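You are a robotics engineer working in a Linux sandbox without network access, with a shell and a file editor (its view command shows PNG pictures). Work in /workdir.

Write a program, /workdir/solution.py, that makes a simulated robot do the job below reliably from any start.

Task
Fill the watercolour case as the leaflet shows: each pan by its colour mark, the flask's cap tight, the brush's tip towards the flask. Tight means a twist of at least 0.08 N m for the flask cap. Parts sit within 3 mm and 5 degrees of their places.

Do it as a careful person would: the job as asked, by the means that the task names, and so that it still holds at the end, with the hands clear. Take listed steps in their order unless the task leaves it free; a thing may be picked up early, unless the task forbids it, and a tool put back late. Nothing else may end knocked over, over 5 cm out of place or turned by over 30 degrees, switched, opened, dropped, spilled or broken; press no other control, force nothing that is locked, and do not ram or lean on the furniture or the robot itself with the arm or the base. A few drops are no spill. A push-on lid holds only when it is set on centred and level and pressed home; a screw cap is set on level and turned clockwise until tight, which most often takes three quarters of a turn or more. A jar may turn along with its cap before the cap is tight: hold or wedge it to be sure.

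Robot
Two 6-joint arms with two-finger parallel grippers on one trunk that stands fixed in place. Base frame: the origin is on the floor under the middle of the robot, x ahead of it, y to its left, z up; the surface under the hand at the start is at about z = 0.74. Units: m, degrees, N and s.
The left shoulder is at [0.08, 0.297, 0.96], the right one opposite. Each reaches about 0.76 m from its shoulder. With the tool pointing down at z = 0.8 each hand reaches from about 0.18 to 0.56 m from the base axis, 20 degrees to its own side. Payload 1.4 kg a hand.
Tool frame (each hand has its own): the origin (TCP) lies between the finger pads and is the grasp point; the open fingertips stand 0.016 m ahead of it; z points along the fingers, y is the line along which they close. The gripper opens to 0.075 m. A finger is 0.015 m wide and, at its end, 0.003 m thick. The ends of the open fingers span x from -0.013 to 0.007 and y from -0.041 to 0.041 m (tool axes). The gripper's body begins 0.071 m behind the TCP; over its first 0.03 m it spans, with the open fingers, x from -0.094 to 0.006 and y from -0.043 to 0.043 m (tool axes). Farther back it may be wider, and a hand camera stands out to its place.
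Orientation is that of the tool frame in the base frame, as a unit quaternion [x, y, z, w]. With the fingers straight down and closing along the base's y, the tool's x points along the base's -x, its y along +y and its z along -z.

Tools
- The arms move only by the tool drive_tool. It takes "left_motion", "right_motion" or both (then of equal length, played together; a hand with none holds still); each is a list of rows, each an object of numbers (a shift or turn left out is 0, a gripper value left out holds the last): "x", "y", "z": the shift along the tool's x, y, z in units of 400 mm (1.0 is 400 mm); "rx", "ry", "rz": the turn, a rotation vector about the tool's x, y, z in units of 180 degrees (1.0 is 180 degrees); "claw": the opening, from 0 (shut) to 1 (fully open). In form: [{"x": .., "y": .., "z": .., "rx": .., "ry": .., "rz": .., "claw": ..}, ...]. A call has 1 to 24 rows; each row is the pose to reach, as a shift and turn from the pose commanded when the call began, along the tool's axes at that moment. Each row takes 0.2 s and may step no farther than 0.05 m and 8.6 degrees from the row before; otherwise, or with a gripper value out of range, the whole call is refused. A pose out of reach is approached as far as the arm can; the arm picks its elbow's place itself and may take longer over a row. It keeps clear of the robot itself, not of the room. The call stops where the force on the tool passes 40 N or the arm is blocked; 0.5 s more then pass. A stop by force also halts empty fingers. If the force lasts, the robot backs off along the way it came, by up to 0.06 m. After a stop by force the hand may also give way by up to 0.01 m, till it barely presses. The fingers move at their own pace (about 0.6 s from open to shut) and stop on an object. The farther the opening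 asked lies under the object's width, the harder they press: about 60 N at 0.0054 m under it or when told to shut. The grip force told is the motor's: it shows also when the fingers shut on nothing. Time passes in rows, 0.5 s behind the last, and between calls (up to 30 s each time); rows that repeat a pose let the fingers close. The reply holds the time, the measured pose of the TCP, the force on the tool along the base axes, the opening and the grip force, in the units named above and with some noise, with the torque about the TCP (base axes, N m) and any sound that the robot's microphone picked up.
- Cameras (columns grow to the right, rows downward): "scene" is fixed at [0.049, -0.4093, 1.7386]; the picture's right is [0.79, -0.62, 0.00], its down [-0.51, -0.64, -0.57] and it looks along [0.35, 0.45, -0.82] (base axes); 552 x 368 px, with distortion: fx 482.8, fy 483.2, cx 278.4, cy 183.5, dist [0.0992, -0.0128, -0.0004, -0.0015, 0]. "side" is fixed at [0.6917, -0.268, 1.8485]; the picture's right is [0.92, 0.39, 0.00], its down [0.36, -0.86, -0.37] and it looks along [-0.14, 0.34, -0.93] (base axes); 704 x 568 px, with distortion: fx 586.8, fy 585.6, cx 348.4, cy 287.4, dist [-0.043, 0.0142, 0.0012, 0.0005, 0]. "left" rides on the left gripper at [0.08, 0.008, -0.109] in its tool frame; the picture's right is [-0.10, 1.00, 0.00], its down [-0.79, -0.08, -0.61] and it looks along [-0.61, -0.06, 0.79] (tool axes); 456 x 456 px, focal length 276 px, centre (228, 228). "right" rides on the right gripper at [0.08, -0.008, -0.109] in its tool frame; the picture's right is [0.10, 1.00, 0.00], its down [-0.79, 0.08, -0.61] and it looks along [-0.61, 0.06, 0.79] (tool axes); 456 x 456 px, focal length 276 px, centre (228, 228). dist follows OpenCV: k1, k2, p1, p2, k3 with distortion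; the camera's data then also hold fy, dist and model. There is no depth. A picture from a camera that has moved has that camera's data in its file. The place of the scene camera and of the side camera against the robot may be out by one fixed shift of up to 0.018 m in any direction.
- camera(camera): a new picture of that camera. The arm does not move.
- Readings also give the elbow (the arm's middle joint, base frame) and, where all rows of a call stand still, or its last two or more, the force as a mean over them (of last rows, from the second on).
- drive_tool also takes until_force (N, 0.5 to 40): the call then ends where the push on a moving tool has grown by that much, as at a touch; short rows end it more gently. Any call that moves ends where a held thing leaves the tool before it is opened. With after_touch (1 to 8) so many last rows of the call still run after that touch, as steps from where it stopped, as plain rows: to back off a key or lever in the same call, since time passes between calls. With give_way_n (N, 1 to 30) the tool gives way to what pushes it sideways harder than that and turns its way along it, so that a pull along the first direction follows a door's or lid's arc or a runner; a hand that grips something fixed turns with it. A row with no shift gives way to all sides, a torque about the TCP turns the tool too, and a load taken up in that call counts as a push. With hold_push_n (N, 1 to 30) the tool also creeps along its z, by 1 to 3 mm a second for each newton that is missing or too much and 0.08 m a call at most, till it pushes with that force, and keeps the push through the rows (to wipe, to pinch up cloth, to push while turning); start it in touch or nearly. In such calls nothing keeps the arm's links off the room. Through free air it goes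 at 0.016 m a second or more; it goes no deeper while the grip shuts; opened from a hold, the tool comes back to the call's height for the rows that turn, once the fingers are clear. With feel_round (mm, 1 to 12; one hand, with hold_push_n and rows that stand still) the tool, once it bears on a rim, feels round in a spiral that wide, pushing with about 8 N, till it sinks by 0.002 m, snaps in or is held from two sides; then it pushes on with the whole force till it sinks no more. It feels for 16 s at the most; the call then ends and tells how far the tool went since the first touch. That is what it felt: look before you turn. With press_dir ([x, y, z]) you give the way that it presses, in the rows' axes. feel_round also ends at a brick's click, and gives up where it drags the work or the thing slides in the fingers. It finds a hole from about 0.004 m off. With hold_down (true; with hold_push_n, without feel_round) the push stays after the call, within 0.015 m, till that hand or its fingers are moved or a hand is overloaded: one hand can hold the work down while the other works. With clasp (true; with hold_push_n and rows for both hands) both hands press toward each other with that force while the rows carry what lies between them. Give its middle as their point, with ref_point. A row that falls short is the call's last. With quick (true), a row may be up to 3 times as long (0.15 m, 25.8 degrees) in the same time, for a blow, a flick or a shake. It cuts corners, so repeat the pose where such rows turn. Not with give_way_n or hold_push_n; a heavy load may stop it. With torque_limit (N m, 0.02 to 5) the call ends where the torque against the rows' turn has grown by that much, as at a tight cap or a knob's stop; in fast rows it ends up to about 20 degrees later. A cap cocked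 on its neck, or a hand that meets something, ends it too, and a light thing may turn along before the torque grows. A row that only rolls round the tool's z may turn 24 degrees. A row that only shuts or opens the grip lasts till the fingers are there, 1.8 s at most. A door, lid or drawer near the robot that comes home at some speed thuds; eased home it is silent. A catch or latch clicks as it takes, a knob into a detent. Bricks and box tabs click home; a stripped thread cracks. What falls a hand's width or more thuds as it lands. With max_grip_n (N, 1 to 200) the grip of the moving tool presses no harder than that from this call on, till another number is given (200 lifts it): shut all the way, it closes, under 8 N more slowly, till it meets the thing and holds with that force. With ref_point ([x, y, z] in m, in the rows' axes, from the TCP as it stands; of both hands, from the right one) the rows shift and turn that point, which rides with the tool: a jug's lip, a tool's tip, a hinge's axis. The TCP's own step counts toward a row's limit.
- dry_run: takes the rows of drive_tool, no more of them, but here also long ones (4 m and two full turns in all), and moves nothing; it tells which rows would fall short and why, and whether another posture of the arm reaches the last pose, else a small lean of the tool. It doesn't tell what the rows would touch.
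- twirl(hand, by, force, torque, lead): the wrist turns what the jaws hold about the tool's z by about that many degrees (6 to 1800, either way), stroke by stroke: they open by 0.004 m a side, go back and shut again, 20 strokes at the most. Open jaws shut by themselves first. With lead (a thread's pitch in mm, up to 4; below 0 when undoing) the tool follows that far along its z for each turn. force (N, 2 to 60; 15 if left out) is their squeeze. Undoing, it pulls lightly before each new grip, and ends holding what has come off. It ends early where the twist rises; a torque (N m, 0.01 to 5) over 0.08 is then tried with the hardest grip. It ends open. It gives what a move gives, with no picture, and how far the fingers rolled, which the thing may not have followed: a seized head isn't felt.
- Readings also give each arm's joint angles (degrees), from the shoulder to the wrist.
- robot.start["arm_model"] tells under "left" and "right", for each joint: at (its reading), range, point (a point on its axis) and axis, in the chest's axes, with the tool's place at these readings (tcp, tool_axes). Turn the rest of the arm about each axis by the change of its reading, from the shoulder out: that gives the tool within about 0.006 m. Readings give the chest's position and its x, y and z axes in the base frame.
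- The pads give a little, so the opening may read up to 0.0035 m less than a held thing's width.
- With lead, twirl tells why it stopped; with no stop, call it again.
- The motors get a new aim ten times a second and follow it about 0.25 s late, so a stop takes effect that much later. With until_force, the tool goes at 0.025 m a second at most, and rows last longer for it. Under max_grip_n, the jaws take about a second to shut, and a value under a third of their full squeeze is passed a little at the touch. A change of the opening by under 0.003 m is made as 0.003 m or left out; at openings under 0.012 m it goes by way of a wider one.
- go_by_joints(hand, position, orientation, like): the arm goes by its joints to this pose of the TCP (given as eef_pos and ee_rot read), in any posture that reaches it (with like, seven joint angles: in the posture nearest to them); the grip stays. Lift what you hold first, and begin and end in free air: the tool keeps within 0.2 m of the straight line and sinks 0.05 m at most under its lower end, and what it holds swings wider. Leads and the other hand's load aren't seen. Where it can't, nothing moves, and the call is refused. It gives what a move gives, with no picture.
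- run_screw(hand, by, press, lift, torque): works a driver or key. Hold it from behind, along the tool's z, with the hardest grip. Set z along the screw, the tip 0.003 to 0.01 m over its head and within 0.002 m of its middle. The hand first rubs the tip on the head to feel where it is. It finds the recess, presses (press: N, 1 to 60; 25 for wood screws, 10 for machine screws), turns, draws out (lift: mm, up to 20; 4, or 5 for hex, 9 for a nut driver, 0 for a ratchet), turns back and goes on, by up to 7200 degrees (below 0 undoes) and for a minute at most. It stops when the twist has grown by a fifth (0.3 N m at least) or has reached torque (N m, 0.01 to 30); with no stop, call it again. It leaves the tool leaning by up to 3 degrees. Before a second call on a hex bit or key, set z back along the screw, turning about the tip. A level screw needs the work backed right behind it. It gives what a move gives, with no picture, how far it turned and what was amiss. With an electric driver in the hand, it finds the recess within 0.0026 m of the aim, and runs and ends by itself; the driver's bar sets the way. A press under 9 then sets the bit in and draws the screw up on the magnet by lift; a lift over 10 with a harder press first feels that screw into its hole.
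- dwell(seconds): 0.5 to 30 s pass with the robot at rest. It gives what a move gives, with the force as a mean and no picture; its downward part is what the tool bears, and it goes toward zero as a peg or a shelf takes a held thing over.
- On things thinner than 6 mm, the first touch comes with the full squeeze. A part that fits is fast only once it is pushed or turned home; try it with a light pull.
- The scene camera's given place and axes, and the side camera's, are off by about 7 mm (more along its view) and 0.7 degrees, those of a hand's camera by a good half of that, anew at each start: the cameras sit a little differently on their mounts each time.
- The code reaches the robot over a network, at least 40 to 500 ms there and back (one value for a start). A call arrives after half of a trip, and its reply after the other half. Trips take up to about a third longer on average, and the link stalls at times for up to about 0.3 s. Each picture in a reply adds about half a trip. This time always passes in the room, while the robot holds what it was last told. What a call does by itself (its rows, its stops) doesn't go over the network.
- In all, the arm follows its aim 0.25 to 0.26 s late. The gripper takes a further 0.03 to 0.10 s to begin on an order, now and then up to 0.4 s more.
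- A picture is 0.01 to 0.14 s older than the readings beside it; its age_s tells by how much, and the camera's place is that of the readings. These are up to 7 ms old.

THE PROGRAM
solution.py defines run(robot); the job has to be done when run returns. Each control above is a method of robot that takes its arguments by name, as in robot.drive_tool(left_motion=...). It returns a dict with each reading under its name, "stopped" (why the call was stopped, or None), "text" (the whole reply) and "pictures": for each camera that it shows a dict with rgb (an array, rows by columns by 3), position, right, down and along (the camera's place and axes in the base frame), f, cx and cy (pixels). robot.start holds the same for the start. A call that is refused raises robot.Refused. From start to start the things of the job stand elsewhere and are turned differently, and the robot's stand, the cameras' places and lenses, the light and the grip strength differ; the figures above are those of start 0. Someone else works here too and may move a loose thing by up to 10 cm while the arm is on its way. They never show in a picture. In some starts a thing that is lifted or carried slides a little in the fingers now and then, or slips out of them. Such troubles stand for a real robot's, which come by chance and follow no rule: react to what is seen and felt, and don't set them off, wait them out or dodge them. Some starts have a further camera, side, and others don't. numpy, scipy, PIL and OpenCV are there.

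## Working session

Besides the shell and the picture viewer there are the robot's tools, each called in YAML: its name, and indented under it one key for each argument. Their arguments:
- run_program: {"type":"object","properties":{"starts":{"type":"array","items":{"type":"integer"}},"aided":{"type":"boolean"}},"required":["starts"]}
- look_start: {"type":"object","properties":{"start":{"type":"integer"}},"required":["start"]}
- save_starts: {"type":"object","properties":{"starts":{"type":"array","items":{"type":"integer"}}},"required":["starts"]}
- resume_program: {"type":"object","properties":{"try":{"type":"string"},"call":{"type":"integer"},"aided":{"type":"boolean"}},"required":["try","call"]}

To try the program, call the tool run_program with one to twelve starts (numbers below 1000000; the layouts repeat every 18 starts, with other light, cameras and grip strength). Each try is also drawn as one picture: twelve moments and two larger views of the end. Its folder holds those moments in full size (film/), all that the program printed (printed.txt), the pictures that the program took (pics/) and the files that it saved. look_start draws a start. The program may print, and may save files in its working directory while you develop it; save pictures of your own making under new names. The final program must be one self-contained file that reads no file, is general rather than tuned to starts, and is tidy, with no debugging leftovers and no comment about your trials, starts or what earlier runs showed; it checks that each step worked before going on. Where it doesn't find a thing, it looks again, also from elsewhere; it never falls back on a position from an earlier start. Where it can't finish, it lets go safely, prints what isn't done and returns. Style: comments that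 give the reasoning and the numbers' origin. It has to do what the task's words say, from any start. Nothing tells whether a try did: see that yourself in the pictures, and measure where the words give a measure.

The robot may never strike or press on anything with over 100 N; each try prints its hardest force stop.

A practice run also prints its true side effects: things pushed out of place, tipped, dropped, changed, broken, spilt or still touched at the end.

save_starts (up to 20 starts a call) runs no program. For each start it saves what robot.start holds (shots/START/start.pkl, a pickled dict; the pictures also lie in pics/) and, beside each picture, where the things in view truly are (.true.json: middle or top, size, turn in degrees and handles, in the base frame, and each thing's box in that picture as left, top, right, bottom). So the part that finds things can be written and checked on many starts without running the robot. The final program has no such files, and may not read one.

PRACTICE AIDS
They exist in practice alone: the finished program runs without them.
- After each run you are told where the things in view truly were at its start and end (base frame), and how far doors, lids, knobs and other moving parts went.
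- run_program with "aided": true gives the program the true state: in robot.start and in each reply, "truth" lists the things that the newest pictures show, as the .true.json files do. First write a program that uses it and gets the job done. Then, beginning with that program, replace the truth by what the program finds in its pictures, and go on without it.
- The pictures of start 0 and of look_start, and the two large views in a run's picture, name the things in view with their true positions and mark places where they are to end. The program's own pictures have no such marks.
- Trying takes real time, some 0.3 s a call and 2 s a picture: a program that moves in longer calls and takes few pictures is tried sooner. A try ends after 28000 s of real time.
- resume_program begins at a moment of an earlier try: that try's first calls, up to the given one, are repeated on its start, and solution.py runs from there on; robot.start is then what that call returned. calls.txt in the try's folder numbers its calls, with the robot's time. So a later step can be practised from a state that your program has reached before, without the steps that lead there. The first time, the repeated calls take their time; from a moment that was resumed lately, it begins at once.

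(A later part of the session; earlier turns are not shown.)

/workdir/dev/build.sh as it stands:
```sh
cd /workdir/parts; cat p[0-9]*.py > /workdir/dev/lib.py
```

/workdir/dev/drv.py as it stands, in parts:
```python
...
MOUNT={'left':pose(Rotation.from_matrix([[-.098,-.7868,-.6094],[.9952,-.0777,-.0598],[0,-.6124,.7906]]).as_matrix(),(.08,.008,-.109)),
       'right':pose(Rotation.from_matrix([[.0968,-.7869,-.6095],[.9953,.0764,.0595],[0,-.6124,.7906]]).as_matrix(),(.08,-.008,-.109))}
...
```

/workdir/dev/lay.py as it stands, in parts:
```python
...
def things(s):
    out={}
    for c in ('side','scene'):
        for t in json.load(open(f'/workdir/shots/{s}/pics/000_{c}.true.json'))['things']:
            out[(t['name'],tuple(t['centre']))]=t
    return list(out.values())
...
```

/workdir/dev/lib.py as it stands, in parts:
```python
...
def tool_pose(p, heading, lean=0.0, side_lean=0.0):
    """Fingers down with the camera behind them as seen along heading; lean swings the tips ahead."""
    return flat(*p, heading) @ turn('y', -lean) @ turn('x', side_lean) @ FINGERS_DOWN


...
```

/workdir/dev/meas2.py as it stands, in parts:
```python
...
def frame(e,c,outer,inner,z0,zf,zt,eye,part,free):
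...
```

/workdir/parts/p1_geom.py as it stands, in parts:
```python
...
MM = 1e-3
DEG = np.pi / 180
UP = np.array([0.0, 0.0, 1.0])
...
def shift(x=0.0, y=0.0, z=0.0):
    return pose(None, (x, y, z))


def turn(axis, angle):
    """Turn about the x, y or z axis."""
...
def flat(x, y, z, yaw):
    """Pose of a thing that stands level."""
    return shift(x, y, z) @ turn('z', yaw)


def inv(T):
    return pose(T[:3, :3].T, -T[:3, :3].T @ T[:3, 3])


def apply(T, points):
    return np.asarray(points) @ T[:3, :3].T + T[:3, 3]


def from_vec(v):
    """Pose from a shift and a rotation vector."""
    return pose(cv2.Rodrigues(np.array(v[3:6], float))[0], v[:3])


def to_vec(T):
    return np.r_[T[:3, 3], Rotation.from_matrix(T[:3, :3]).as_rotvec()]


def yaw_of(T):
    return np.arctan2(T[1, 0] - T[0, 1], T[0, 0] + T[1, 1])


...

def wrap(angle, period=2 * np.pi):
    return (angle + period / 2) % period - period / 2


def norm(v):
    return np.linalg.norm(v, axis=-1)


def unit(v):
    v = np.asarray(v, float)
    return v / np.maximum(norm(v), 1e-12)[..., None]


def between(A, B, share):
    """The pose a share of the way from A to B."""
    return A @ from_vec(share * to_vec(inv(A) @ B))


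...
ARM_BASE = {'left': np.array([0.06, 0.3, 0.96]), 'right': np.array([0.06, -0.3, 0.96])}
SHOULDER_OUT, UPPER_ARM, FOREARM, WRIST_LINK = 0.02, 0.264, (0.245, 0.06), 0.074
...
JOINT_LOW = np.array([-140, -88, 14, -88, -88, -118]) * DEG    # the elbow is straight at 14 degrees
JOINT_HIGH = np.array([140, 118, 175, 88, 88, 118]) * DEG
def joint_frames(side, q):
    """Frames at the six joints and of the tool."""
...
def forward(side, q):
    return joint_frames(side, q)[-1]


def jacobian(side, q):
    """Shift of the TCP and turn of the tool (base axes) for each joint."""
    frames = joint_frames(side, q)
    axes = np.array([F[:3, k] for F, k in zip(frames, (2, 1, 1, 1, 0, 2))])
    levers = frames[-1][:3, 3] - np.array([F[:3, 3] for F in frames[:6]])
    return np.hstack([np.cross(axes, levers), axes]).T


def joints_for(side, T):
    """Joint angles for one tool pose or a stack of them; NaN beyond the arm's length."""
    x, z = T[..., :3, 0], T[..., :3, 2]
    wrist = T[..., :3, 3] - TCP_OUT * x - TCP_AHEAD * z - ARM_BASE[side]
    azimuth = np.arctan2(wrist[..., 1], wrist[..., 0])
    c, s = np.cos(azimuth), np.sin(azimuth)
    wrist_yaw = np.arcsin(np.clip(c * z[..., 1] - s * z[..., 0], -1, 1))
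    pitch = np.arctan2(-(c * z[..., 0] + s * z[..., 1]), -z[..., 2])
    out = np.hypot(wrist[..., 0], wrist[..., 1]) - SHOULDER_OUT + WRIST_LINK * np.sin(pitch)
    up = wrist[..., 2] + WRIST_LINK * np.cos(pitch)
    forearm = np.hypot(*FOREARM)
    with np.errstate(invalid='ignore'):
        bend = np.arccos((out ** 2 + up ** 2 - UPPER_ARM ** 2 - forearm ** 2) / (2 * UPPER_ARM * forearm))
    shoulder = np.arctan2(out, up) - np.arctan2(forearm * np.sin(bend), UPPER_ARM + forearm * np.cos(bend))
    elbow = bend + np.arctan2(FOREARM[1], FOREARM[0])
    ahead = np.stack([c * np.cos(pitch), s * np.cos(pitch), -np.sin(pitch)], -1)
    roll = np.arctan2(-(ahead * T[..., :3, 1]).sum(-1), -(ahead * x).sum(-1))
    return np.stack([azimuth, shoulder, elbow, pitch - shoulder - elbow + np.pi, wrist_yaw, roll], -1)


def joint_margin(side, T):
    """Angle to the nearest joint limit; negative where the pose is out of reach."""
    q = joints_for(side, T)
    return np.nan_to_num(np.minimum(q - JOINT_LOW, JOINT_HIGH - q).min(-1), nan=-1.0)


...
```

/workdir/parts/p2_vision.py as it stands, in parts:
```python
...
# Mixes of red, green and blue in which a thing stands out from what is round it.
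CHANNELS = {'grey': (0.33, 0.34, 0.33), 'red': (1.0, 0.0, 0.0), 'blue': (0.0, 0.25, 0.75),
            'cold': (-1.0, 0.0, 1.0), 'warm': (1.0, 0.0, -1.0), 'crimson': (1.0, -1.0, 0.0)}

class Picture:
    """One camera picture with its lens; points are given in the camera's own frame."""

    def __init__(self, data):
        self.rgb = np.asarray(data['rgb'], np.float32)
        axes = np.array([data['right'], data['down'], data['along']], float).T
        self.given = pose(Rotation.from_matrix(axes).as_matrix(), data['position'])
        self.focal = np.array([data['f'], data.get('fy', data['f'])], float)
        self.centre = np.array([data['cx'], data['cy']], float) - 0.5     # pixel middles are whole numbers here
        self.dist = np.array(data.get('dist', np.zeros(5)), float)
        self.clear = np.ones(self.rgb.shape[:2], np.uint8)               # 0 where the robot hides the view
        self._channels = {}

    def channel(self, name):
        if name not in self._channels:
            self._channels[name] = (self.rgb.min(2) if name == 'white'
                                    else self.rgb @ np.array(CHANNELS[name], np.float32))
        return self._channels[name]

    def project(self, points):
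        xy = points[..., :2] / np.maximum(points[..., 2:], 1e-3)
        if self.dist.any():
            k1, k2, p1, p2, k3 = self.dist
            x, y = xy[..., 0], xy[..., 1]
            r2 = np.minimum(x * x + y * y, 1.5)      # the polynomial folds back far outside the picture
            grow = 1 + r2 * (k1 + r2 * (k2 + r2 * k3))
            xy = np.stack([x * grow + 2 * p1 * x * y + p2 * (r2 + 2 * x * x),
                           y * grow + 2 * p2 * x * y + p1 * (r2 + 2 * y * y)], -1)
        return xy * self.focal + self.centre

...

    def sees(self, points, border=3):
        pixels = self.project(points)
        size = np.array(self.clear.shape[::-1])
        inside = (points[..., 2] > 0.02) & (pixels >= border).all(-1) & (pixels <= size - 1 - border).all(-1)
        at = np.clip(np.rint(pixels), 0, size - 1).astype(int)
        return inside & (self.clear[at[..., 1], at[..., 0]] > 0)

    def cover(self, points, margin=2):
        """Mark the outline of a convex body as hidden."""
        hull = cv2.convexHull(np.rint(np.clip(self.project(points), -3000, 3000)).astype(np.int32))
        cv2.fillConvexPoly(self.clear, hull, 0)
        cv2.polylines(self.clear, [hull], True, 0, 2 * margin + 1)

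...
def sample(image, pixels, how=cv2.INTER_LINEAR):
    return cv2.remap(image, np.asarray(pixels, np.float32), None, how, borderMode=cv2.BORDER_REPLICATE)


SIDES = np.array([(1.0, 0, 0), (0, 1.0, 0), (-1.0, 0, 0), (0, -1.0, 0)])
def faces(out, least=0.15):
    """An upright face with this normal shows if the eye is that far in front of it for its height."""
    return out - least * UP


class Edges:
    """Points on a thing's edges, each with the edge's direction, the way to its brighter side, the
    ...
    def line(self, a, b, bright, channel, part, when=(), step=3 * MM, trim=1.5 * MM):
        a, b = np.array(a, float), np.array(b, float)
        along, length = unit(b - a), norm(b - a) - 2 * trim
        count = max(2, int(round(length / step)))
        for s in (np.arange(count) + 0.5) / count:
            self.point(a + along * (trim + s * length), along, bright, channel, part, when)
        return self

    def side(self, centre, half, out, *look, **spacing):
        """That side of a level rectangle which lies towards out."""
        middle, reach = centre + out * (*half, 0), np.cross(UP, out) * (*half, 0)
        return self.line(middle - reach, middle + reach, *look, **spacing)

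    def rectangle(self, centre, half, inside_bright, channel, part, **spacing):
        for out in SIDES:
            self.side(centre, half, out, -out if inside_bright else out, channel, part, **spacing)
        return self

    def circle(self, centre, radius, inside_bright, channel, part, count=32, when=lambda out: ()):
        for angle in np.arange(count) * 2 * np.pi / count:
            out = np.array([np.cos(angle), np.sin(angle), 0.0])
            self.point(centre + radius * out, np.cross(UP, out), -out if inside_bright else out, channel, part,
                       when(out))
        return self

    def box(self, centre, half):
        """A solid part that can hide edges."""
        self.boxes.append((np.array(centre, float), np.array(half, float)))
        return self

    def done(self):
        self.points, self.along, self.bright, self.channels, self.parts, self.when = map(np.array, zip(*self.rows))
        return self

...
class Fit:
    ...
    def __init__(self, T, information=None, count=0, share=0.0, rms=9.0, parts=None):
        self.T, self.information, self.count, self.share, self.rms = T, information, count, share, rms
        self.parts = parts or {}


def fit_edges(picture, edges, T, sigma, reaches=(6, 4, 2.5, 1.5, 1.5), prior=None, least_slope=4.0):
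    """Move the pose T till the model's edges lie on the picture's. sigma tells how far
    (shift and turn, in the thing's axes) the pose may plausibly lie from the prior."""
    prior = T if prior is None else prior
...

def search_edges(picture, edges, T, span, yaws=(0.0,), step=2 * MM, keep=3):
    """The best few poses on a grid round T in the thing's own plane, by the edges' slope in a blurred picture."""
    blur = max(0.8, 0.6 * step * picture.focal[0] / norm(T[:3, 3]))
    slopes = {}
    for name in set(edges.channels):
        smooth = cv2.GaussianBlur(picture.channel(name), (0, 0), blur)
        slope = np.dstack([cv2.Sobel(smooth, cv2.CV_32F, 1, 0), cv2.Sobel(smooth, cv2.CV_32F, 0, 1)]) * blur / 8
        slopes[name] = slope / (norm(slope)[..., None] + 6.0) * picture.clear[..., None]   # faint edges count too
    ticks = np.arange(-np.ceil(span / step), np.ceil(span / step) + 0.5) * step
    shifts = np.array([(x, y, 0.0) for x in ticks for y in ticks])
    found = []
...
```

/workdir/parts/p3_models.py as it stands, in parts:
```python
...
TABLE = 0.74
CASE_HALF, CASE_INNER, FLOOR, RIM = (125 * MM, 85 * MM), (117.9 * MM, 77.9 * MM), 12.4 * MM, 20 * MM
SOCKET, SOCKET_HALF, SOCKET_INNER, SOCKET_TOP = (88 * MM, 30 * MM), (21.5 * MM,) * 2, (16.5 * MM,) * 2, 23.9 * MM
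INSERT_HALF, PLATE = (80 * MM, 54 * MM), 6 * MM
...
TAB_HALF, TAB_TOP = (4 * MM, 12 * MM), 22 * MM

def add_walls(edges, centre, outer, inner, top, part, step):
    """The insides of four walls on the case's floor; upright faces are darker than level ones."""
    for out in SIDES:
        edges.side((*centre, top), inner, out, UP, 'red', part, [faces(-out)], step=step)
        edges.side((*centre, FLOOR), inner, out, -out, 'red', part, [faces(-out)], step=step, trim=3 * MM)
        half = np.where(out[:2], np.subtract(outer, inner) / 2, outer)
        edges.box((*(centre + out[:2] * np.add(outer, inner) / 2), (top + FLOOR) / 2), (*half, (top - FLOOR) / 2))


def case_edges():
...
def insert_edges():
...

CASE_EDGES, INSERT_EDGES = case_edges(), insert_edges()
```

View /tmp/v.png

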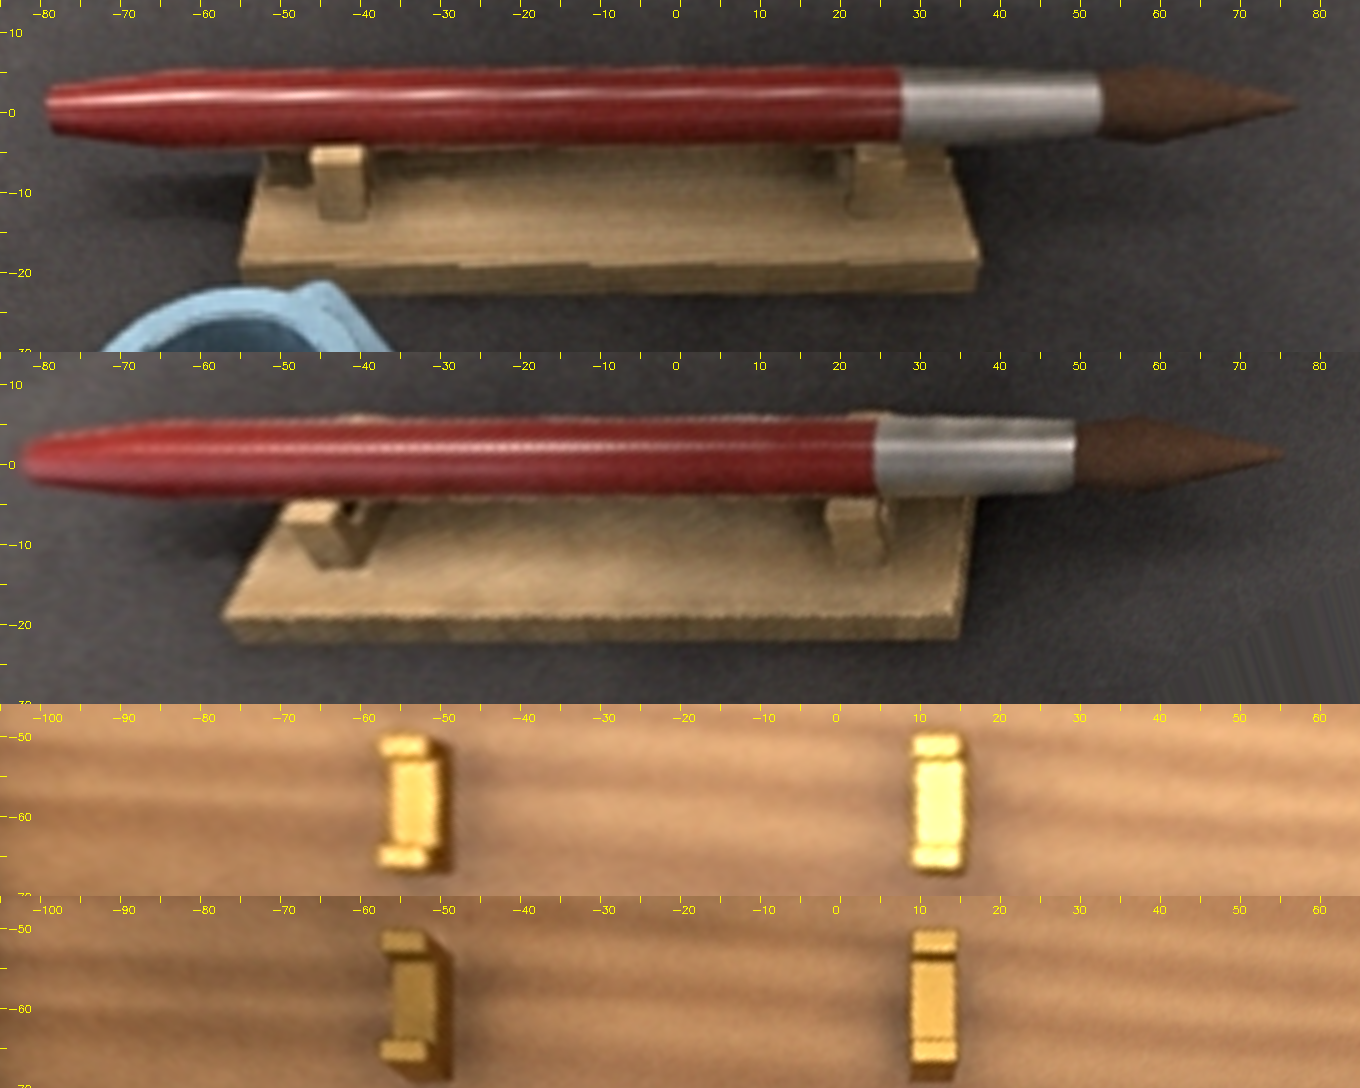

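```bash
cd /workdir; python - <<'E'
s=open('parts/p2_vision.py').read()
a=s.index('def search_edges')
s=s[:a]+'''def search_edges(picture, kind, T, span, yaws, keep):
    """The best few poses within span of T in its own plane. The picture is laid out flat at the height of
    the thing's top face, and the slopes in it are matched with that face's edges for each of the yaws."""
    edges, cell = kind.edges, kind.cell
    use = (abs(edges.points[:, 2] - kind.top) < 0.5 * MM) & (edges.bright[:, 2] == 0)
    points, bright = edges.points[use] / cell, unit(edges.bright[use])
    arm, half = int(norm(points[:, :2]).max()) + 2, int(span / cell) + 1
    ticks = np.arange(-arm - half, arm + half + 1) * cell
    grid = apply(T, np.stack(np.broadcast_arrays(ticks, ticks[:, None], kind.top), -1))
    seen = cv2.erode(picture.sees(grid).astype(np.float32), np.ones((3, 3)))
    if not seen.any():
        return []
    pixels_per_cell = cell * picture.focal[0] / np.median(grid[seen > 0, 2])
    view = sample(cv2.GaussianBlur(picture.channel(kind.channel), (0, 0), max(0.3, 0.4 * pixels_per_cell)),
                  picture.project(grid))
    view = cv2.GaussianBlur(view, (0, 0), 0.7)
    slope = np.dstack([cv2.Sobel(view, cv2.CV_32F, 1, 0), cv2.Sobel(view, cv2.CV_32F, 0, 1)]) / 8
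    # Slopes saturate at a few times the pictures' grain, so that the light hardly matters; a point that
    # is in view and finds no slope counts against the pose.
    field = np.dstack([slope / (norm(slope)[..., None] + 4.0), np.full_like(seen, -0.2)]) * seen[..., None]
    scores = []
    for yaw in yaws:
        R = turn('z', yaw)[:2, :2]
        at, weight = points[:, :2] @ R.T + arm, np.insert(bright[:, :2] @ R.T, 2, 1.0, 1) / len(points)
        stencil = np.zeros((2 * arm + 1, 2 * arm + 1, 3), np.float32)
        for corner in itertools.product((0, 1), repeat=2):
            cells = np.floor(at).astype(int) + corner
            np.add.at(stencil, (cells[:, 1], cells[:, 0]), weight * np.prod(1 - abs(at - cells), 1)[:, None])
        scores.append(cv2.matchTemplate(field, stencil, cv2.TM_CCORR))
    score, best_yaw = np.max(scores, 0), np.argmax(scores, 0)
    found = []
    while len(found) < keep and score.max() > 0.08:
        row, column = np.unravel_index(score.argmax(), score.shape)
        found.append(T @ flat((column - half) * cell, (row - half) * cell, 0, yaws[best_yaw[row, column]]))
        cv2.circle(score, (int(column), int(row)), int(max(min(kind.half), 10 * MM) / cell), 0, -1)
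    return found
'''
s=s.replace("'crimson': (1.0, -1.0, 0.0)","'crimson': (1.0, -1.3, 0.0)").replace("'grey': (0.33, 0.34, 0.33), ","").replace(" 'warm': (1.0, 0.0, -1.0),","")
open('parts/p2_vision.py','w').write(s)
s=open('parts/p1_geom.py').read()
s=s.replace('''    with np.errstate(invalid='ignore'):
        bend = np.arccos((out ** 2 + up ** 2 - UPPER_ARM ** 2 - forearm ** 2) / (2 * UPPER_ARM * forearm))
''','''    bend = np.arccos(np.clip((out ** 2 + up ** 2 - UPPER_ARM ** 2 - forearm ** 2) / (2 * UPPER_ARM * forearm), -1, 1))
''').replace("; NaN beyond the arm's length.","; beyond the arm's length the elbow comes out straight.")
s=s.replace("return np.nan_to_num(np.minimum(q - JOINT_LOW, JOINT_HIGH - q).min(-1), nan=-1.0)","return np.minimum(q - JOINT_LOW, JOINT_HIGH - q).min(-1)")
a=s.index('def jacobian'); b=s.index('def joints_for'); s=s[:a]+s[b:]
s=s.replace('''def yaw_of(T):''','''def adjoint(T):
    """Turns a small shift and turn in the axes of the frame T into one in the outer axes."""
    R = T[:3, :3]
    return np.block([[R, np.cross(T[:3, 3], R.T).T], [np.zeros((3, 3)), R]])


def yaw_of(T):''').replace('''def wrap(''','''def level(T):
    return flat(*T[:3, 3], yaw_of(T))


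def wrap(''')
open('parts/p1_geom.py','w').write(s)
s=open('parts/p3_models.py').read()
s=s.replace('''

def add_walls''','''
PAN_HALF, PAN_TOP, PAINT_HALF, BAND_FOOT = (10.5 * MM, 16 * MM), 15 * MM, (9.2 * MM, 14.6 * MM), 8 * MM
FLASK_HALF, SHOULDER, FLASK_TOP, NECK_RADIUS, MOUTH_RADIUS = (16 * MM,) * 2, 38 * MM, 48 * MM, 10.4 * MM, 7.2 * MM
CAP_RADIUS, CAP_TOP = 14.5 * MM, 14 * MM

# The brush's frame lies on its axis, halfway along it, with x towards the tip.
BRUSH_HALF, HANDLE_END, FERRULE_END, BRUSH_ON_REST = (77.5 * MM, 5 * MM), 28.5 * MM, 53.5 * MM, 17 * MM


def add_walls''',1)
a=s.index('CASE_EDGES, INSERT_EDGES')
s=s[:a]+'''def pan_edges():
    """A white rim round the paint, and below it a painted band above the white foot."""
    edges = Edges().rectangle((0, 0, PAN_TOP), PAN_HALF, True, 'white', 'rim', trim=2 * MM)
    edges.rectangle((0, 0, PAN_TOP), PAINT_HALF, False, 'white', 'paint', trim=2 * MM)
    for out in SIDES:
        edges.side((0, 0, BAND_FOOT), PAN_HALF, out, -UP, 'white', 'band', [faces(out, 0.4)], trim=2 * MM)
    return edges.done()


def flask_edges():
    """The corners are rounded, so the outline lies some tenths of a millimetre inside the full size."""
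    edges = Edges().rectangle((0, 0, SHOULDER), (15.8 * MM,) * 2, True, 'blue', 'shoulder', trim=3 * MM)
    for out in SIDES:
        edges.side((0, 0, 1.3 * MM), FLASK_HALF, out, UP, 'cold', 'body', [faces(out)], trim=3 * MM)
        for aside in (np.cross(UP, out), np.cross(out, UP)):
            corner = (out + aside) * 15.5 * MM
            edges.line(corner + 4 * MM * UP, corner + 34 * MM * UP, -aside - out, 'cold', 'body', [faces(out), -aside])
    edges.circle(FLASK_TOP * UP, MOUTH_RADIUS, False, 'blue', 'neck', 24)
    edges.circle(FLASK_TOP * UP, NECK_RADIUS, True, 'blue', 'neck', 24, lambda out: [faces(out)])
    return edges.box((0, 0, 43 * MM), (9 * MM, 9 * MM, 4 * MM)).done()


def cap_edges():
    """The smooth top is 0.5 mm narrower than the ribs."""
    return Edges().circle(CAP_TOP * UP, CAP_RADIUS - 0.5 * MM, True, 'white', 'top', 48).done()


def brush_edges():
    """As seen from along its z; the handle tapers over its last 14 mm to a radius of 2.7 mm."""
    edges, (end, radius) = Edges(), BRUSH_HALF
    for s in (1, -1):
        edges.line((14 * MM - end, s * radius, 0), (HANDLE_END, s * radius, 0), (0, -s, 0), 'crimson', 'handle', step=4 * MM)
        edges.line((-end, s * 2.7 * MM, 0), (14 * MM - end, s * radius, 0), (0, -s, 0), 'crimson', 'handle')
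    across = dict(step=0.5 * MM, trim=0)
    edges.line((HANDLE_END, -2 * MM, 4.8 * MM), (HANDLE_END, 2 * MM, 4.8 * MM), (-1, 0, 0), 'crimson', 'ferrule', **across)
    edges.line((FERRULE_END, -2 * MM, 4.3 * MM), (FERRULE_END, 2 * MM, 4.3 * MM), (-1, 0, 0), 'white', 'ferrule', **across)
    return edges.line((-end, -MM, 0), (-end, MM, 0), (1, 0, 0), 'crimson', 'end', **across).done()


def finger_edges(gap):
    """The fingers' outlines against a bright ground, in the tool's frame."""
    edges = Edges()
    for s in (1, -1):
        def at(x, out, z):
            return np.array([x * MM, s * (gap / 2 + out * MM), z * MM])
        back = [at(6, 3.4, 12.5), at(6, 5.7, -1), at(6, 7.7, -12), at(6, 10.6, -19), at(6, 16.4, -33)]
        for a, b in zip(back, back[1:]):
            edges.line(a, b, (0, s, 0), 'red', 'back', (), 1.5 * MM, 0)
        edges.line(at(-6, 0.1, 15.8), at(-25.5, 0.55, -4.1), (0, -s, 0), 'red', 'face', (), 1.5 * MM, 0)
        edges.line(at(5.5, 0.6, 16.2), at(5.5, 1.6, 16.2), (1, 0, 1), 'red', 'tip', (), 0.3 * MM, 0)
    edges.done().when[:] = -UP            # the camera is behind the tips
    return edges


def finger_hulls(gap):
    """Each finger as two convex pieces: a triangular plate, straight on the camera's side, that thickens upward."""
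    sections = [(16.5, -6, 3), (-15, -36, 8.5), (-71, -88, 32)]          # z, x of the slanted edge, thickness
    return [np.array([(x * MM, s * (gap / 2 + out * MM), z * MM) for z, far, thick in pair
                      for x, out in ((6.5, 0), (6.5, thick), (far, 0), (far, 3))])
            for s in (1, -1) for pair in zip(sections, sections[1:])]


class Kind:
    """A kind of thing: its edges, its size, how it is searched for (in which channel, at what height and
    cell size) and after which turn it looks the same. A part named as telling shows which end is which."""

    def __init__(self, edges, half, height, channel, top, cell, period=np.pi, telling=None):
        self.edges, self.half, self.height = edges, np.array(half), height
        self.channel, self.top, self.cell, self.period, self.telling = channel, top, cell, period, telling

    def yaws(self, span):
        """Turns within span either way, so close that no edge is more than a cell off."""
        step = 1.5 * self.cell / norm(self.half)
        count = int(min(span, self.period / 2) / step + 0.5)
        return np.arange(-count, count + 1) * step


CASE = Kind(case_edges(), CASE_HALF, SOCKET_TOP, 'red', RIM, 4 * MM, telling='socket')
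INSERT = Kind(insert_edges(), INSERT_HALF, TAB_TOP, 'white', PLATE, 2.5 * MM, telling='holes')
PAN = Kind(pan_edges(), PAN_HALF, PAN_TOP, 'white', PAN_TOP, 1 * MM)
FLASK = Kind(flask_edges(), FLASK_HALF, FLASK_TOP, 'blue', SHOULDER, 1.5 * MM, np.pi / 2)
CAP = Kind(cap_edges(), (CAP_RADIUS,) * 2, CAP_TOP, 'white', CAP_TOP, 1.5 * MM, 1e-9)
BRUSH = Kind(brush_edges(), BRUSH_HALF, BRUSH_HALF[1], 'crimson', 0.0, 2 * MM, telling='ferrule')
'''
open('parts/p3_models.py','w').write(s)
E
cat > parts/p4_hand.py <<'E'


# ---------------------------------------------------------------- one arm with its camera

class Calibration:
    """What lies between an arm's readings and the truth: an offset for each joint, the camera's place on
    its mount and the table's height. It is found from views of the case, which is known to stand level
    on the table, and from the look of the fingers."""

    # The task names errors of 2 to 6 degrees at the tool, and about 4 mm and 0.4 degrees at the mount.
    SPREAD = np.r_[[1.5 * DEG] * 6, [4 * MM] * 3, [0.5 * DEG] * 3, 4 * MM]
    PLAY = 0.12 * DEG            # the joints' backlash, which no offset accounts for

    def __init__(self, side, given_mount):
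        self.side, self.given_mount = side, given_mount
        self.values, self.views, self.fingers = np.zeros(13), [], None

    @property
    def mount(self):
        return from_vec(self.values[6:12]) @ self.given_mount

    def tool(self, q):
        """True pose of the tool at these joint readings."""
        return shift(z=self.values[12]) @ forward(self.side, q + self.values[:6])

    def readings(self, T):
        """Joint readings at which the tool truly is at T."""
        return joints_for(self.side, shift(z=-self.values[12]) @ T) - self.values[:6]

    def solve(self):
        """Least squares over the views (joint readings, fit, number of the case's place at the time)."""
        places = {place: self.tool(q) @ self.mount @ fit.T for q, fit, place in self.views}
        places = {place: flat(*T[:2, 3], TABLE, yaw_of(T)) for place, T in places.items()}
        size = 13 + 3 * len(places)
        for iteration in range(8):
            normal, right = np.eye(size), np.zeros(size)
            normal[:13, :13] = np.diag(self.SPREAD ** -2)
            right[:13] = -self.values / self.SPREAD ** 2
            terms = []
            for q, fit, place in self.views:
                frames = [shift(z=self.values[12]) @ F for F in joint_frames(self.side, q + self.values[:6])]
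                back, column = inv(frames[6] @ self.mount @ fit.T), 13 + 3 * list(places).index(place)
                J = np.zeros((6, size))
                for joint, axis in enumerate((5, 4, 4, 4, 3, 5)):
                    J[:, joint] = adjoint(back @ frames[joint])[:, axis]
                J[:, 6:12], J[:3, 12] = adjoint(back @ frames[6]), back[:3, 2]
                J[:, column:column + 3] = -np.eye(6)[:, (0, 1, 5)]
                terms.append((J, to_vec(back @ places[place]), fit.covariance() + self.PLAY ** 2 * J[:, :6] @ J[:, :6].T))
            if self.fingers:
                J = np.zeros((6, size))
                J[:, 6:12] = np.eye(6)
                terms.append((J, to_vec(inv(self.mount @ self.fingers.T)), self.fingers.covariance()))
            for J, miss, covariance in terms:
                weight = np.linalg.inv(covariance)
                if iteration > 2:          # by now a view that still disagrees is a wrong one
                    weight /= 1 + miss @ weight @ miss / 20
                normal += J.T @ weight @ J
                right += J.T @ weight @ miss
            step = np.linalg.solve(normal, right)
            self.values = self.values + step[:13]
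            places = {place: T @ flat(x, y, 0, yaw)
                      for (place, T), (x, y, yaw) in zip(places.items(), step[13:].reshape(-1, 3))}
        self.misses = np.array([miss for _, miss, _ in terms])


class Hand:
    """Moves one arm in true poses. The rows of a call count from the last command, so that is kept here."""

    # Friction leaves each joint about this far short of its command, so it is led by as much.
    LEAD = np.array([0.2, 0.7, 0.55, 0.45, 0.4, 0.35]) * DEG
    FULL_GAP = 0.075
    BODY_ROW = 312               # the gripper's body fills the hand camera's picture from here down

    def __init__(self, robot, side):
        self.robot, self.side = robot, side
        self.outward = 1 if side == 'left' else -1
        self.take(robot.dwell(seconds=0.5))
        self.command, self.astray = self.read, False
        given = Picture(robot.camera(camera=side)['pictures'][side]).given
        self.calibration = Calibration(side, inv(self.read) @ given)

    def take(self, reply):
        self.reply = reply
        self.read = pose(Rotation.from_quat(reply[self.side + '_ee_rot']).as_matrix(), reply[self.side + '_eef_pos'])
        self.q, self.gap = joints_for(self.side, self.read), reply[self.side + '_finger_gap']

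    @property
    def pose(self):
        return self.calibration.tool(self.q)

    def azimuth(self, p):
        return np.arctan2(*(np.asarray(p)[:2] - ARM_BASE[self.side][:2])[::-1])

    def drive(self, commands, gap=None, **options):
        """Send the commands (poses as read) in as few calls as may be. False if the arm was stopped."""
        steps = []
        for T in commands:          # a row may step 0.05 m and 8.6 degrees
            last = steps[-1] if steps else self.command
            change = to_vec(inv(last) @ T)
            count = 1 + int(max(norm(change[:3]) / 0.048, norm(change[3:]) / (8 * DEG)))
            steps += [between(last, T, (k + 1) / count) for k in range(count)]
        while steps:
            batch, steps = steps[:20], steps[20:]          # 20 rows stay under half a turn
            rows = [dict(zip(('x', 'y', 'z', 'rx', 'ry', 'rz'),
                             map(float, to_vec(inv(self.command) @ T) / np.repeat((0.4, np.pi), 3)))) for T in batch]
            if gap is not None:
                rows[0]['claw'] = float(np.clip(gap / self.FULL_GAP, 0, 1))
            self.take(self.robot.drive_tool(**{self.side + '_motion': rows}, **options))
            if self.reply['stopped']:
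                self.command, self.astray = self.read, True
                return False
            self.command = batch[-1]
        return True

    def follow(self, path, gap=None, **options):
        """Go along true poses, each joint led by its friction in the way that it has to move."""
        goals = self.calibration.readings(np.array(path))
        commands, before = [], self.q
        for q in goals:
            commands.append(forward(self.side, q + self.LEAD * np.clip((q - before) / (0.15 * DEG), -1, 1)))
            before = q
        return self.drive(commands + commands[-1:], gap, **options)

    def move(self, T, speed=0.1, gap=None, **options):
        """Straight to T at about that many metres a second; a row takes 0.2 s."""
        start = self.pose
        change = to_vec(inv(start) @ T)
        count = 1 + int(max(norm(change[:3]), 0.25 * norm(change[3:])) / (0.2 * speed))
        return self.follow([between(start, T, (k + 1) / count) for k in range(count)], gap, **options)

    def travel(self, T, height, gap=None):
        """To T by way of evenly turning joints, with the TCP at that height or above on the way."""
        start = self.pose
        ends = [lifted(self.side, end, max(0.0, height - end[2, 3])) for end in (start, T)]
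        q = joints_for(self.side, np.array(ends))
        count = 1 + int(max(abs(q[1] - q[0]).max() / (7 * DEG), norm(ends[1][:3, 3] - ends[0][:3, 3]) / 0.035))
        across = [forward(self.side, q[0] + (q[1] - q[0]) * k / count) for k in range(count + 1)]
        across = [lifted(self.side, step, max(0.0, height - step[2, 3])) for step in across]
        up, down = ([between(a, b, share) for share in np.linspace(0, 1, 2 + int(norm(a[:3, 3] - b[:3, 3]) / 0.025))[1:-1]]
                    for a, b in ((start, ends[0]), (ends[1], T)))
        path = up + across + down + [T]
        path = [b for a, b in zip([start] + path, path) if norm(to_vec(inv(a) @ b)) > 1e-4] or [T]
        return self.follow(path, gap)

    def look(self):
        """A picture from the hand, with the fingers masked and the camera's true pose in T."""
        picture = Picture(self.robot.camera(camera=self.side)['pictures'][self.side])
        picture.q = joints_for(self.side, picture.given @ inv(self.calibration.given_mount))
        picture.calibration, picture.gap = self.calibration, self.gap
        picture.clear[self.BODY_ROW:] = 0
        for hull in finger_hulls(self.gap):       # an unknown mount may be off by 7 mm, or 14 pixels
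            picture.cover(apply(inv(self.calibration.mount), hull), 2 if self.calibration.fingers else 14)
        return picture


def lifted(side, T, rise):
    """T raised; where that would overstretch the arm it is also drawn towards the shoulder."""
    inward = unit(ARM_BASE[side][:2] - T[:2, 3])
    least = min(joint_margin(side, T), 10 * DEG) - 1e-6
    raised = [shift(*inward * back, rise) @ T for back in np.arange(0, 0.1, 0.005)]
    return next((R for R in raised if joint_margin(side, R) >= least), raised[0])
E
python - <<'E'
s=open('/workdir/parts/p2_vision.py').read()
s=s.replace('''        self.parts = parts or {}
''','''        self.parts = parts or {}

    def covariance(self):
        """Errors of neighbouring edge points go together, so the formal scatter is doubled and has a floor."""
        return 4 * np.linalg.inv(self.information + np.eye(6)) + np.diag(np.repeat((0.3 * MM, 0.05 * DEG), 3) ** 2)
''')
s=s.replace('''    def channel(self, name):''','''    @property
    def T(self):
        """The camera's true pose, as well as it is known by now."""
        return self.calibration.tool(self.q) @ self.calibration.mount

    def channel(self, name):''')
s=s.replace('''"""One camera picture with its lens; points are given in the camera's own frame."""''','''"""One picture of a hand's camera; points are given in the camera's own frame."""''')
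a=s.index("        self.focal = "); b=s.index("        self.clear = ")
s=s[:a]+'''        self.focal = float(data['f'])
        self.centre = np.array([data['cx'], data['cy']], float) - 0.5     # pixel middles are whole numbers here
'''+s[b:]
a=s.index("    def project(self"); b=s.index("    def sees(")
s=s[:a]+'''    def project(self, points):
        return points[..., :2] / np.maximum(points[..., 2:], 1e-3) * self.focal + self.centre

    def rays(self, pixels):
        return np.insert((np.asarray(pixels, float) - self.centre) / self.focal, 2, 1.0, -1)

'''+s[b:]
s=s.replace("picture.focal[0]","picture.focal")
open('/tmp/p2_nodist.py','w').write(s)
import glob,json
print({(k,str(v)) for f in glob.glob('/workdir/shots/*/pics/000_[lr]*t.json') for k,v in json.load(open(f)).items() if k in('f','fy','dist','cx','cy','model','width')})
E
```

```text
{('cx', '228.0'), ('cy', '228.0'), ('f', '276.2')}
```

```bash
cd /workdir; python - <<'E'
s=open('/workdir/parts/p2_vision.py').read()
s=s.replace('''        self.parts = parts or {}
''','''        self.parts = parts or {}

    def covariance(self):
        """Errors of neighbouring edge points go together, so the formal scatter is doubled and has a floor."""
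        return 4 * np.linalg.inv(self.information + np.eye(6)) + np.diag(np.repeat((0.3 * MM, 0.05 * DEG), 3) ** 2)
''')
s=s.replace('''    def channel(self, name):''','''    @property
    def T(self):
        """The camera's true pose, as well as it is known by now."""
        return self.calibration.tool(self.q) @ self.calibration.mount

    def channel(self, name):''')
s=s.replace('''    def __init__(self, data):
''','''    def __init__(self, data, calibration=None):
''').replace('''        self._channels = {}
''','''        self._channels, self.calibration = {}, calibration
        if calibration:
            self.q = joints_for(calibration.side, self.given @ inv(calibration.given_mount))
''')
open('/workdir/parts/p2_vision.py','w').write(s)
s=open('/workdir/parts/p4_hand.py').read()
s=s.replace('''        picture = Picture(self.robot.camera(camera=self.side)['pictures'][self.side])
        picture.q = joints_for(self.side, picture.given @ inv(self.calibration.given_mount))
        picture.calibration, picture.gap = self.calibration, self.gap
''','''        picture = Picture(self.robot.camera(camera=self.side)['pictures'][self.side], self.calibration)
''')
open('/workdir/parts/p4_hand.py','w').write(s)
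s=open('/workdir/parts/p3_models.py').read()
s=s.replace("0.0, 2 * MM, telling='ferrule')","0.0, 2 * MM, 2 * np.pi, 'ferrule')")
open('/workdir/parts/p3_models.py','w').write(s)
E
sh dev/build.sh; cd dev; cat > cov.py <<'E'
from drv import *
import m
L=pickle.load(open('../runs/012_start8/log.pkl','rb'))
p=Picture(L[0]['pic']); p.clear[312:]=0
for hull in finger_hulls(.075): p.cover(apply(inv(MOUNT['right']),hull),14)
xs,ys=np.meshgrid(np.arange(.95,.1,-.005),np.arange(.8,-.8,-.005),indexing='ij'); P=np.stack([xs,ys,0*xs+.755],-1)
best=np.full(xs.shape,9.); n=np.zeros(xs.shape)
SC=[(35,.25,1.0,0),(0,.25,1.0,0),(-45,.25,1.0,0),(-45,.43,1.0,15),(-15,.43,1.0,15),(20,.43,1.0,15),(10,.53,1.0,30),(-25,.53,1.0,30)]
for h,o in(('left',1),('right',-1)):
    for az,r,z,ln in SC:
        a=o*az*DEG; T=tool_pose((.06+r*np.cos(a),o*.3+r*np.sin(a),z),a,ln*DEG)
        if o>0: print(az,r,joint_margin(h,T)/DEG,T[:3,3])
        Q=apply(inv(T@MOUNT[h]),P); s=cv2.erode(p.sees(Q).astype(np.uint8),np.ones((9,9)))>0
        best=np.where(s,np.minimum(best,Q[...,2]),best); n+=s&(Q[...,2]<.55)
im=np.hstack([cv2.applyColorMap(np.clip((best-.25)*640,0,255).astype(np.uint8),cv2.COLORMAP_JET),cv2.applyColorMap((n*40).clip(0,255).astype(np.uint8),cv2.COLORMAP_HOT)])
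import lay
for s in range(18):
    for t in lay.things(s):
        for o in (0,320): cv2.circle(im,(o+int((.8-t['centre'][1])/.005),int((.95-t['centre'][0])/.005)),1,(255,255,255) if not o else (0,255,0),-1)
cv2.imwrite('/tmp/v.png',cv2.resize(im,None,fx=1.6,fy=1.6))
E
python cov.py
```

```text
35 0.25 7.8399235805837275 [0.26 0.44 1.  ]
0 0.25 7.8399235805837275 [0.31 0.3  1.  ]
-45 0.25 7.839923580583715 [0.24 0.12 1.  ]
-45 0.43 12.131218575985264 [ 0.36 -0.    1.  ]
-15 0.43 12.131218575985264 [0.48 0.19 1.  ]
20 0.43 12.131218575985276 [0.46 0.45 1.  ]
10 0.53 21.162534277671902 [0.58 0.39 1.  ]
-25 0.53 21.16253427767184 [0.54 0.08 1.  ]
```

View /tmp/v.png

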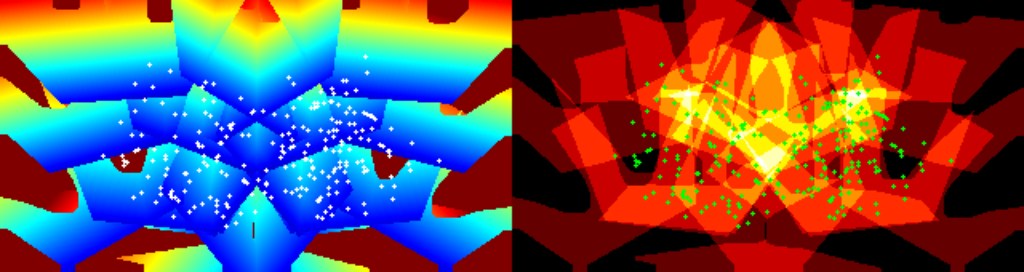

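```bash
cd /workdir/dev; cat > cov.py <<'E'
from drv import *
L=pickle.load(open('../runs/012_start8/log.pkl','rb'))
p=Picture(L[0]['pic']); p.clear[312:]=0
for hull in finger_hulls(.075): p.cover(apply(inv(MOUNT['right']),hull),14)
xs,ys=np.meshgrid(np.arange(.95,.1,-.005),np.arange(.8,-.8,-.005),indexing='ij'); P=np.stack([xs,ys,0*xs+.755],-1)
reg=(xs>.2)&(xs<.8)&(abs(ys)<.68)&(np.hypot(xs-.06,abs(ys)-.3)<.74)
for SC in ([(50,.25,0),(5,.25,0),(-40,.25,0),(-45,.38,10),(-5,.38,10),(35,.38,10),(15,.5,24),(-25,.5,24)],
 [(45,.22,0),(-5,.22,0),(-55,.22,0),(-45,.36,8),(-5,.36,8),(35,.36,8),(20,.48,20),(-20,.48,20)],
 [(35,.22,0),(-35,.22,0),(-45,.35,6),(-5,.35,6),(35,.35,6),(20,.48,18),(-20,.48,18)],
 [(40,.22,0),(-30,.22,0),(-45,.34,5),(-5,.34,5),(35,.34,5),(22,.47,16),(-18,.47,16),(0,.55,30)]):
  best=np.full(xs.shape,9.); n=np.zeros(xs.shape); mg=[]
  for h,o in(('left',1),('right',-1)):
    for az,r,ln in SC:
        a=o*az*DEG; T=tool_pose((.06+r*np.cos(a),o*.3+r*np.sin(a),1.0),a,ln*DEG); mg.append(joint_margin(h,T)/DEG)
        Q=apply(inv(T@MOUNT[h]),P); s=cv2.erode(p.sees(Q).astype(np.uint8),np.ones((9,9)))>0
        best=np.where(s,np.minimum(best,Q[...,2]),best); n+=s&(Q[...,2]<.55)
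  print(min(mg),(n[reg]==0).mean().round(4),(n[reg]==1).mean(),np.percentile(best[reg],[50,90,99]), np.c_[xs,ys][:0].shape, [(round(a,2),round(b,2)) for a,b in zip(xs[reg&(n==0)&(ys>0)][::25].tolist(),ys[reg&(n==0)&(ys>0)][::25].tolist())])
E
python cov.py
```

```text
7.839923580583715 0.0172 0.15089646260701017 [0.34 0.43 9.  ] (0, 640) [(0.79, 0.38), (0.55, 0.52), (0.53, 0.52), (0.27, 0.63), (0.25, 0.68), (0.25, 0.62), (0.24, 0.64), (0.23, 0.0), (0.22, 0.65), (0.21, 0.66), (0.2, 0.67)]
8.030090320425423 0.0333 0.12476175092876757 [0.34 0.44 9.  ] (0, 640) [(0.79, 0.38), (0.78, 0.43), (0.78, 0.44), (0.78, 0.13), (0.77, 0.45), (0.76, 0.43), (0.76, 0.41), (0.75, 0.38), (0.74, 0.45), (0.74, 0.41), (0.73, 0.45), (0.7, 0.65), (0.25, 0.62), (0.24, 0.63), (0.24, 0.58), (0.23, 0.64), (0.22, 0.62), (0.22, 0.59), (0.21, 0.65)]
3.6062064586362292 0.045 0.22497173316104022 [0.35 0.44 9.  ] (0, 640) [(0.79, 0.38), (0.78, 0.44), (0.78, 0.16), (0.78, 0.35), (0.77, 0.41), (0.77, 0.12), (0.77, 0.36), (0.76, 0.42), (0.76, 0.13), (0.76, 0.36), (0.75, 0.4), (0.75, 0.39), (0.74, 0.37), (0.73, 0.44), (0.73, 0.41), (0.72, 0.39), (0.71, 0.63), (0.71, 0.61), (0.69, 0.66), (0.47, 0.64), (0.45, 0.68), (0.44, 0.67), (0.42, 0.67), (0.41, 0.66), (0.37, 0.36), (0.35, 0.38)]
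-0.2392148882087617 0.0189 0.24464545307704733 [0.34 0.41 0.59] (0, 640) [(0.72, 0.63), (0.7, 0.0), (0.69, 0.0), (0.68, 0.66), (0.67, 0.68), (0.66, 0.01), (0.65, 0.64), (0.43, 0.67), (0.41, 0.68), (0.4, 0.64), (0.39, 0.66)]
```

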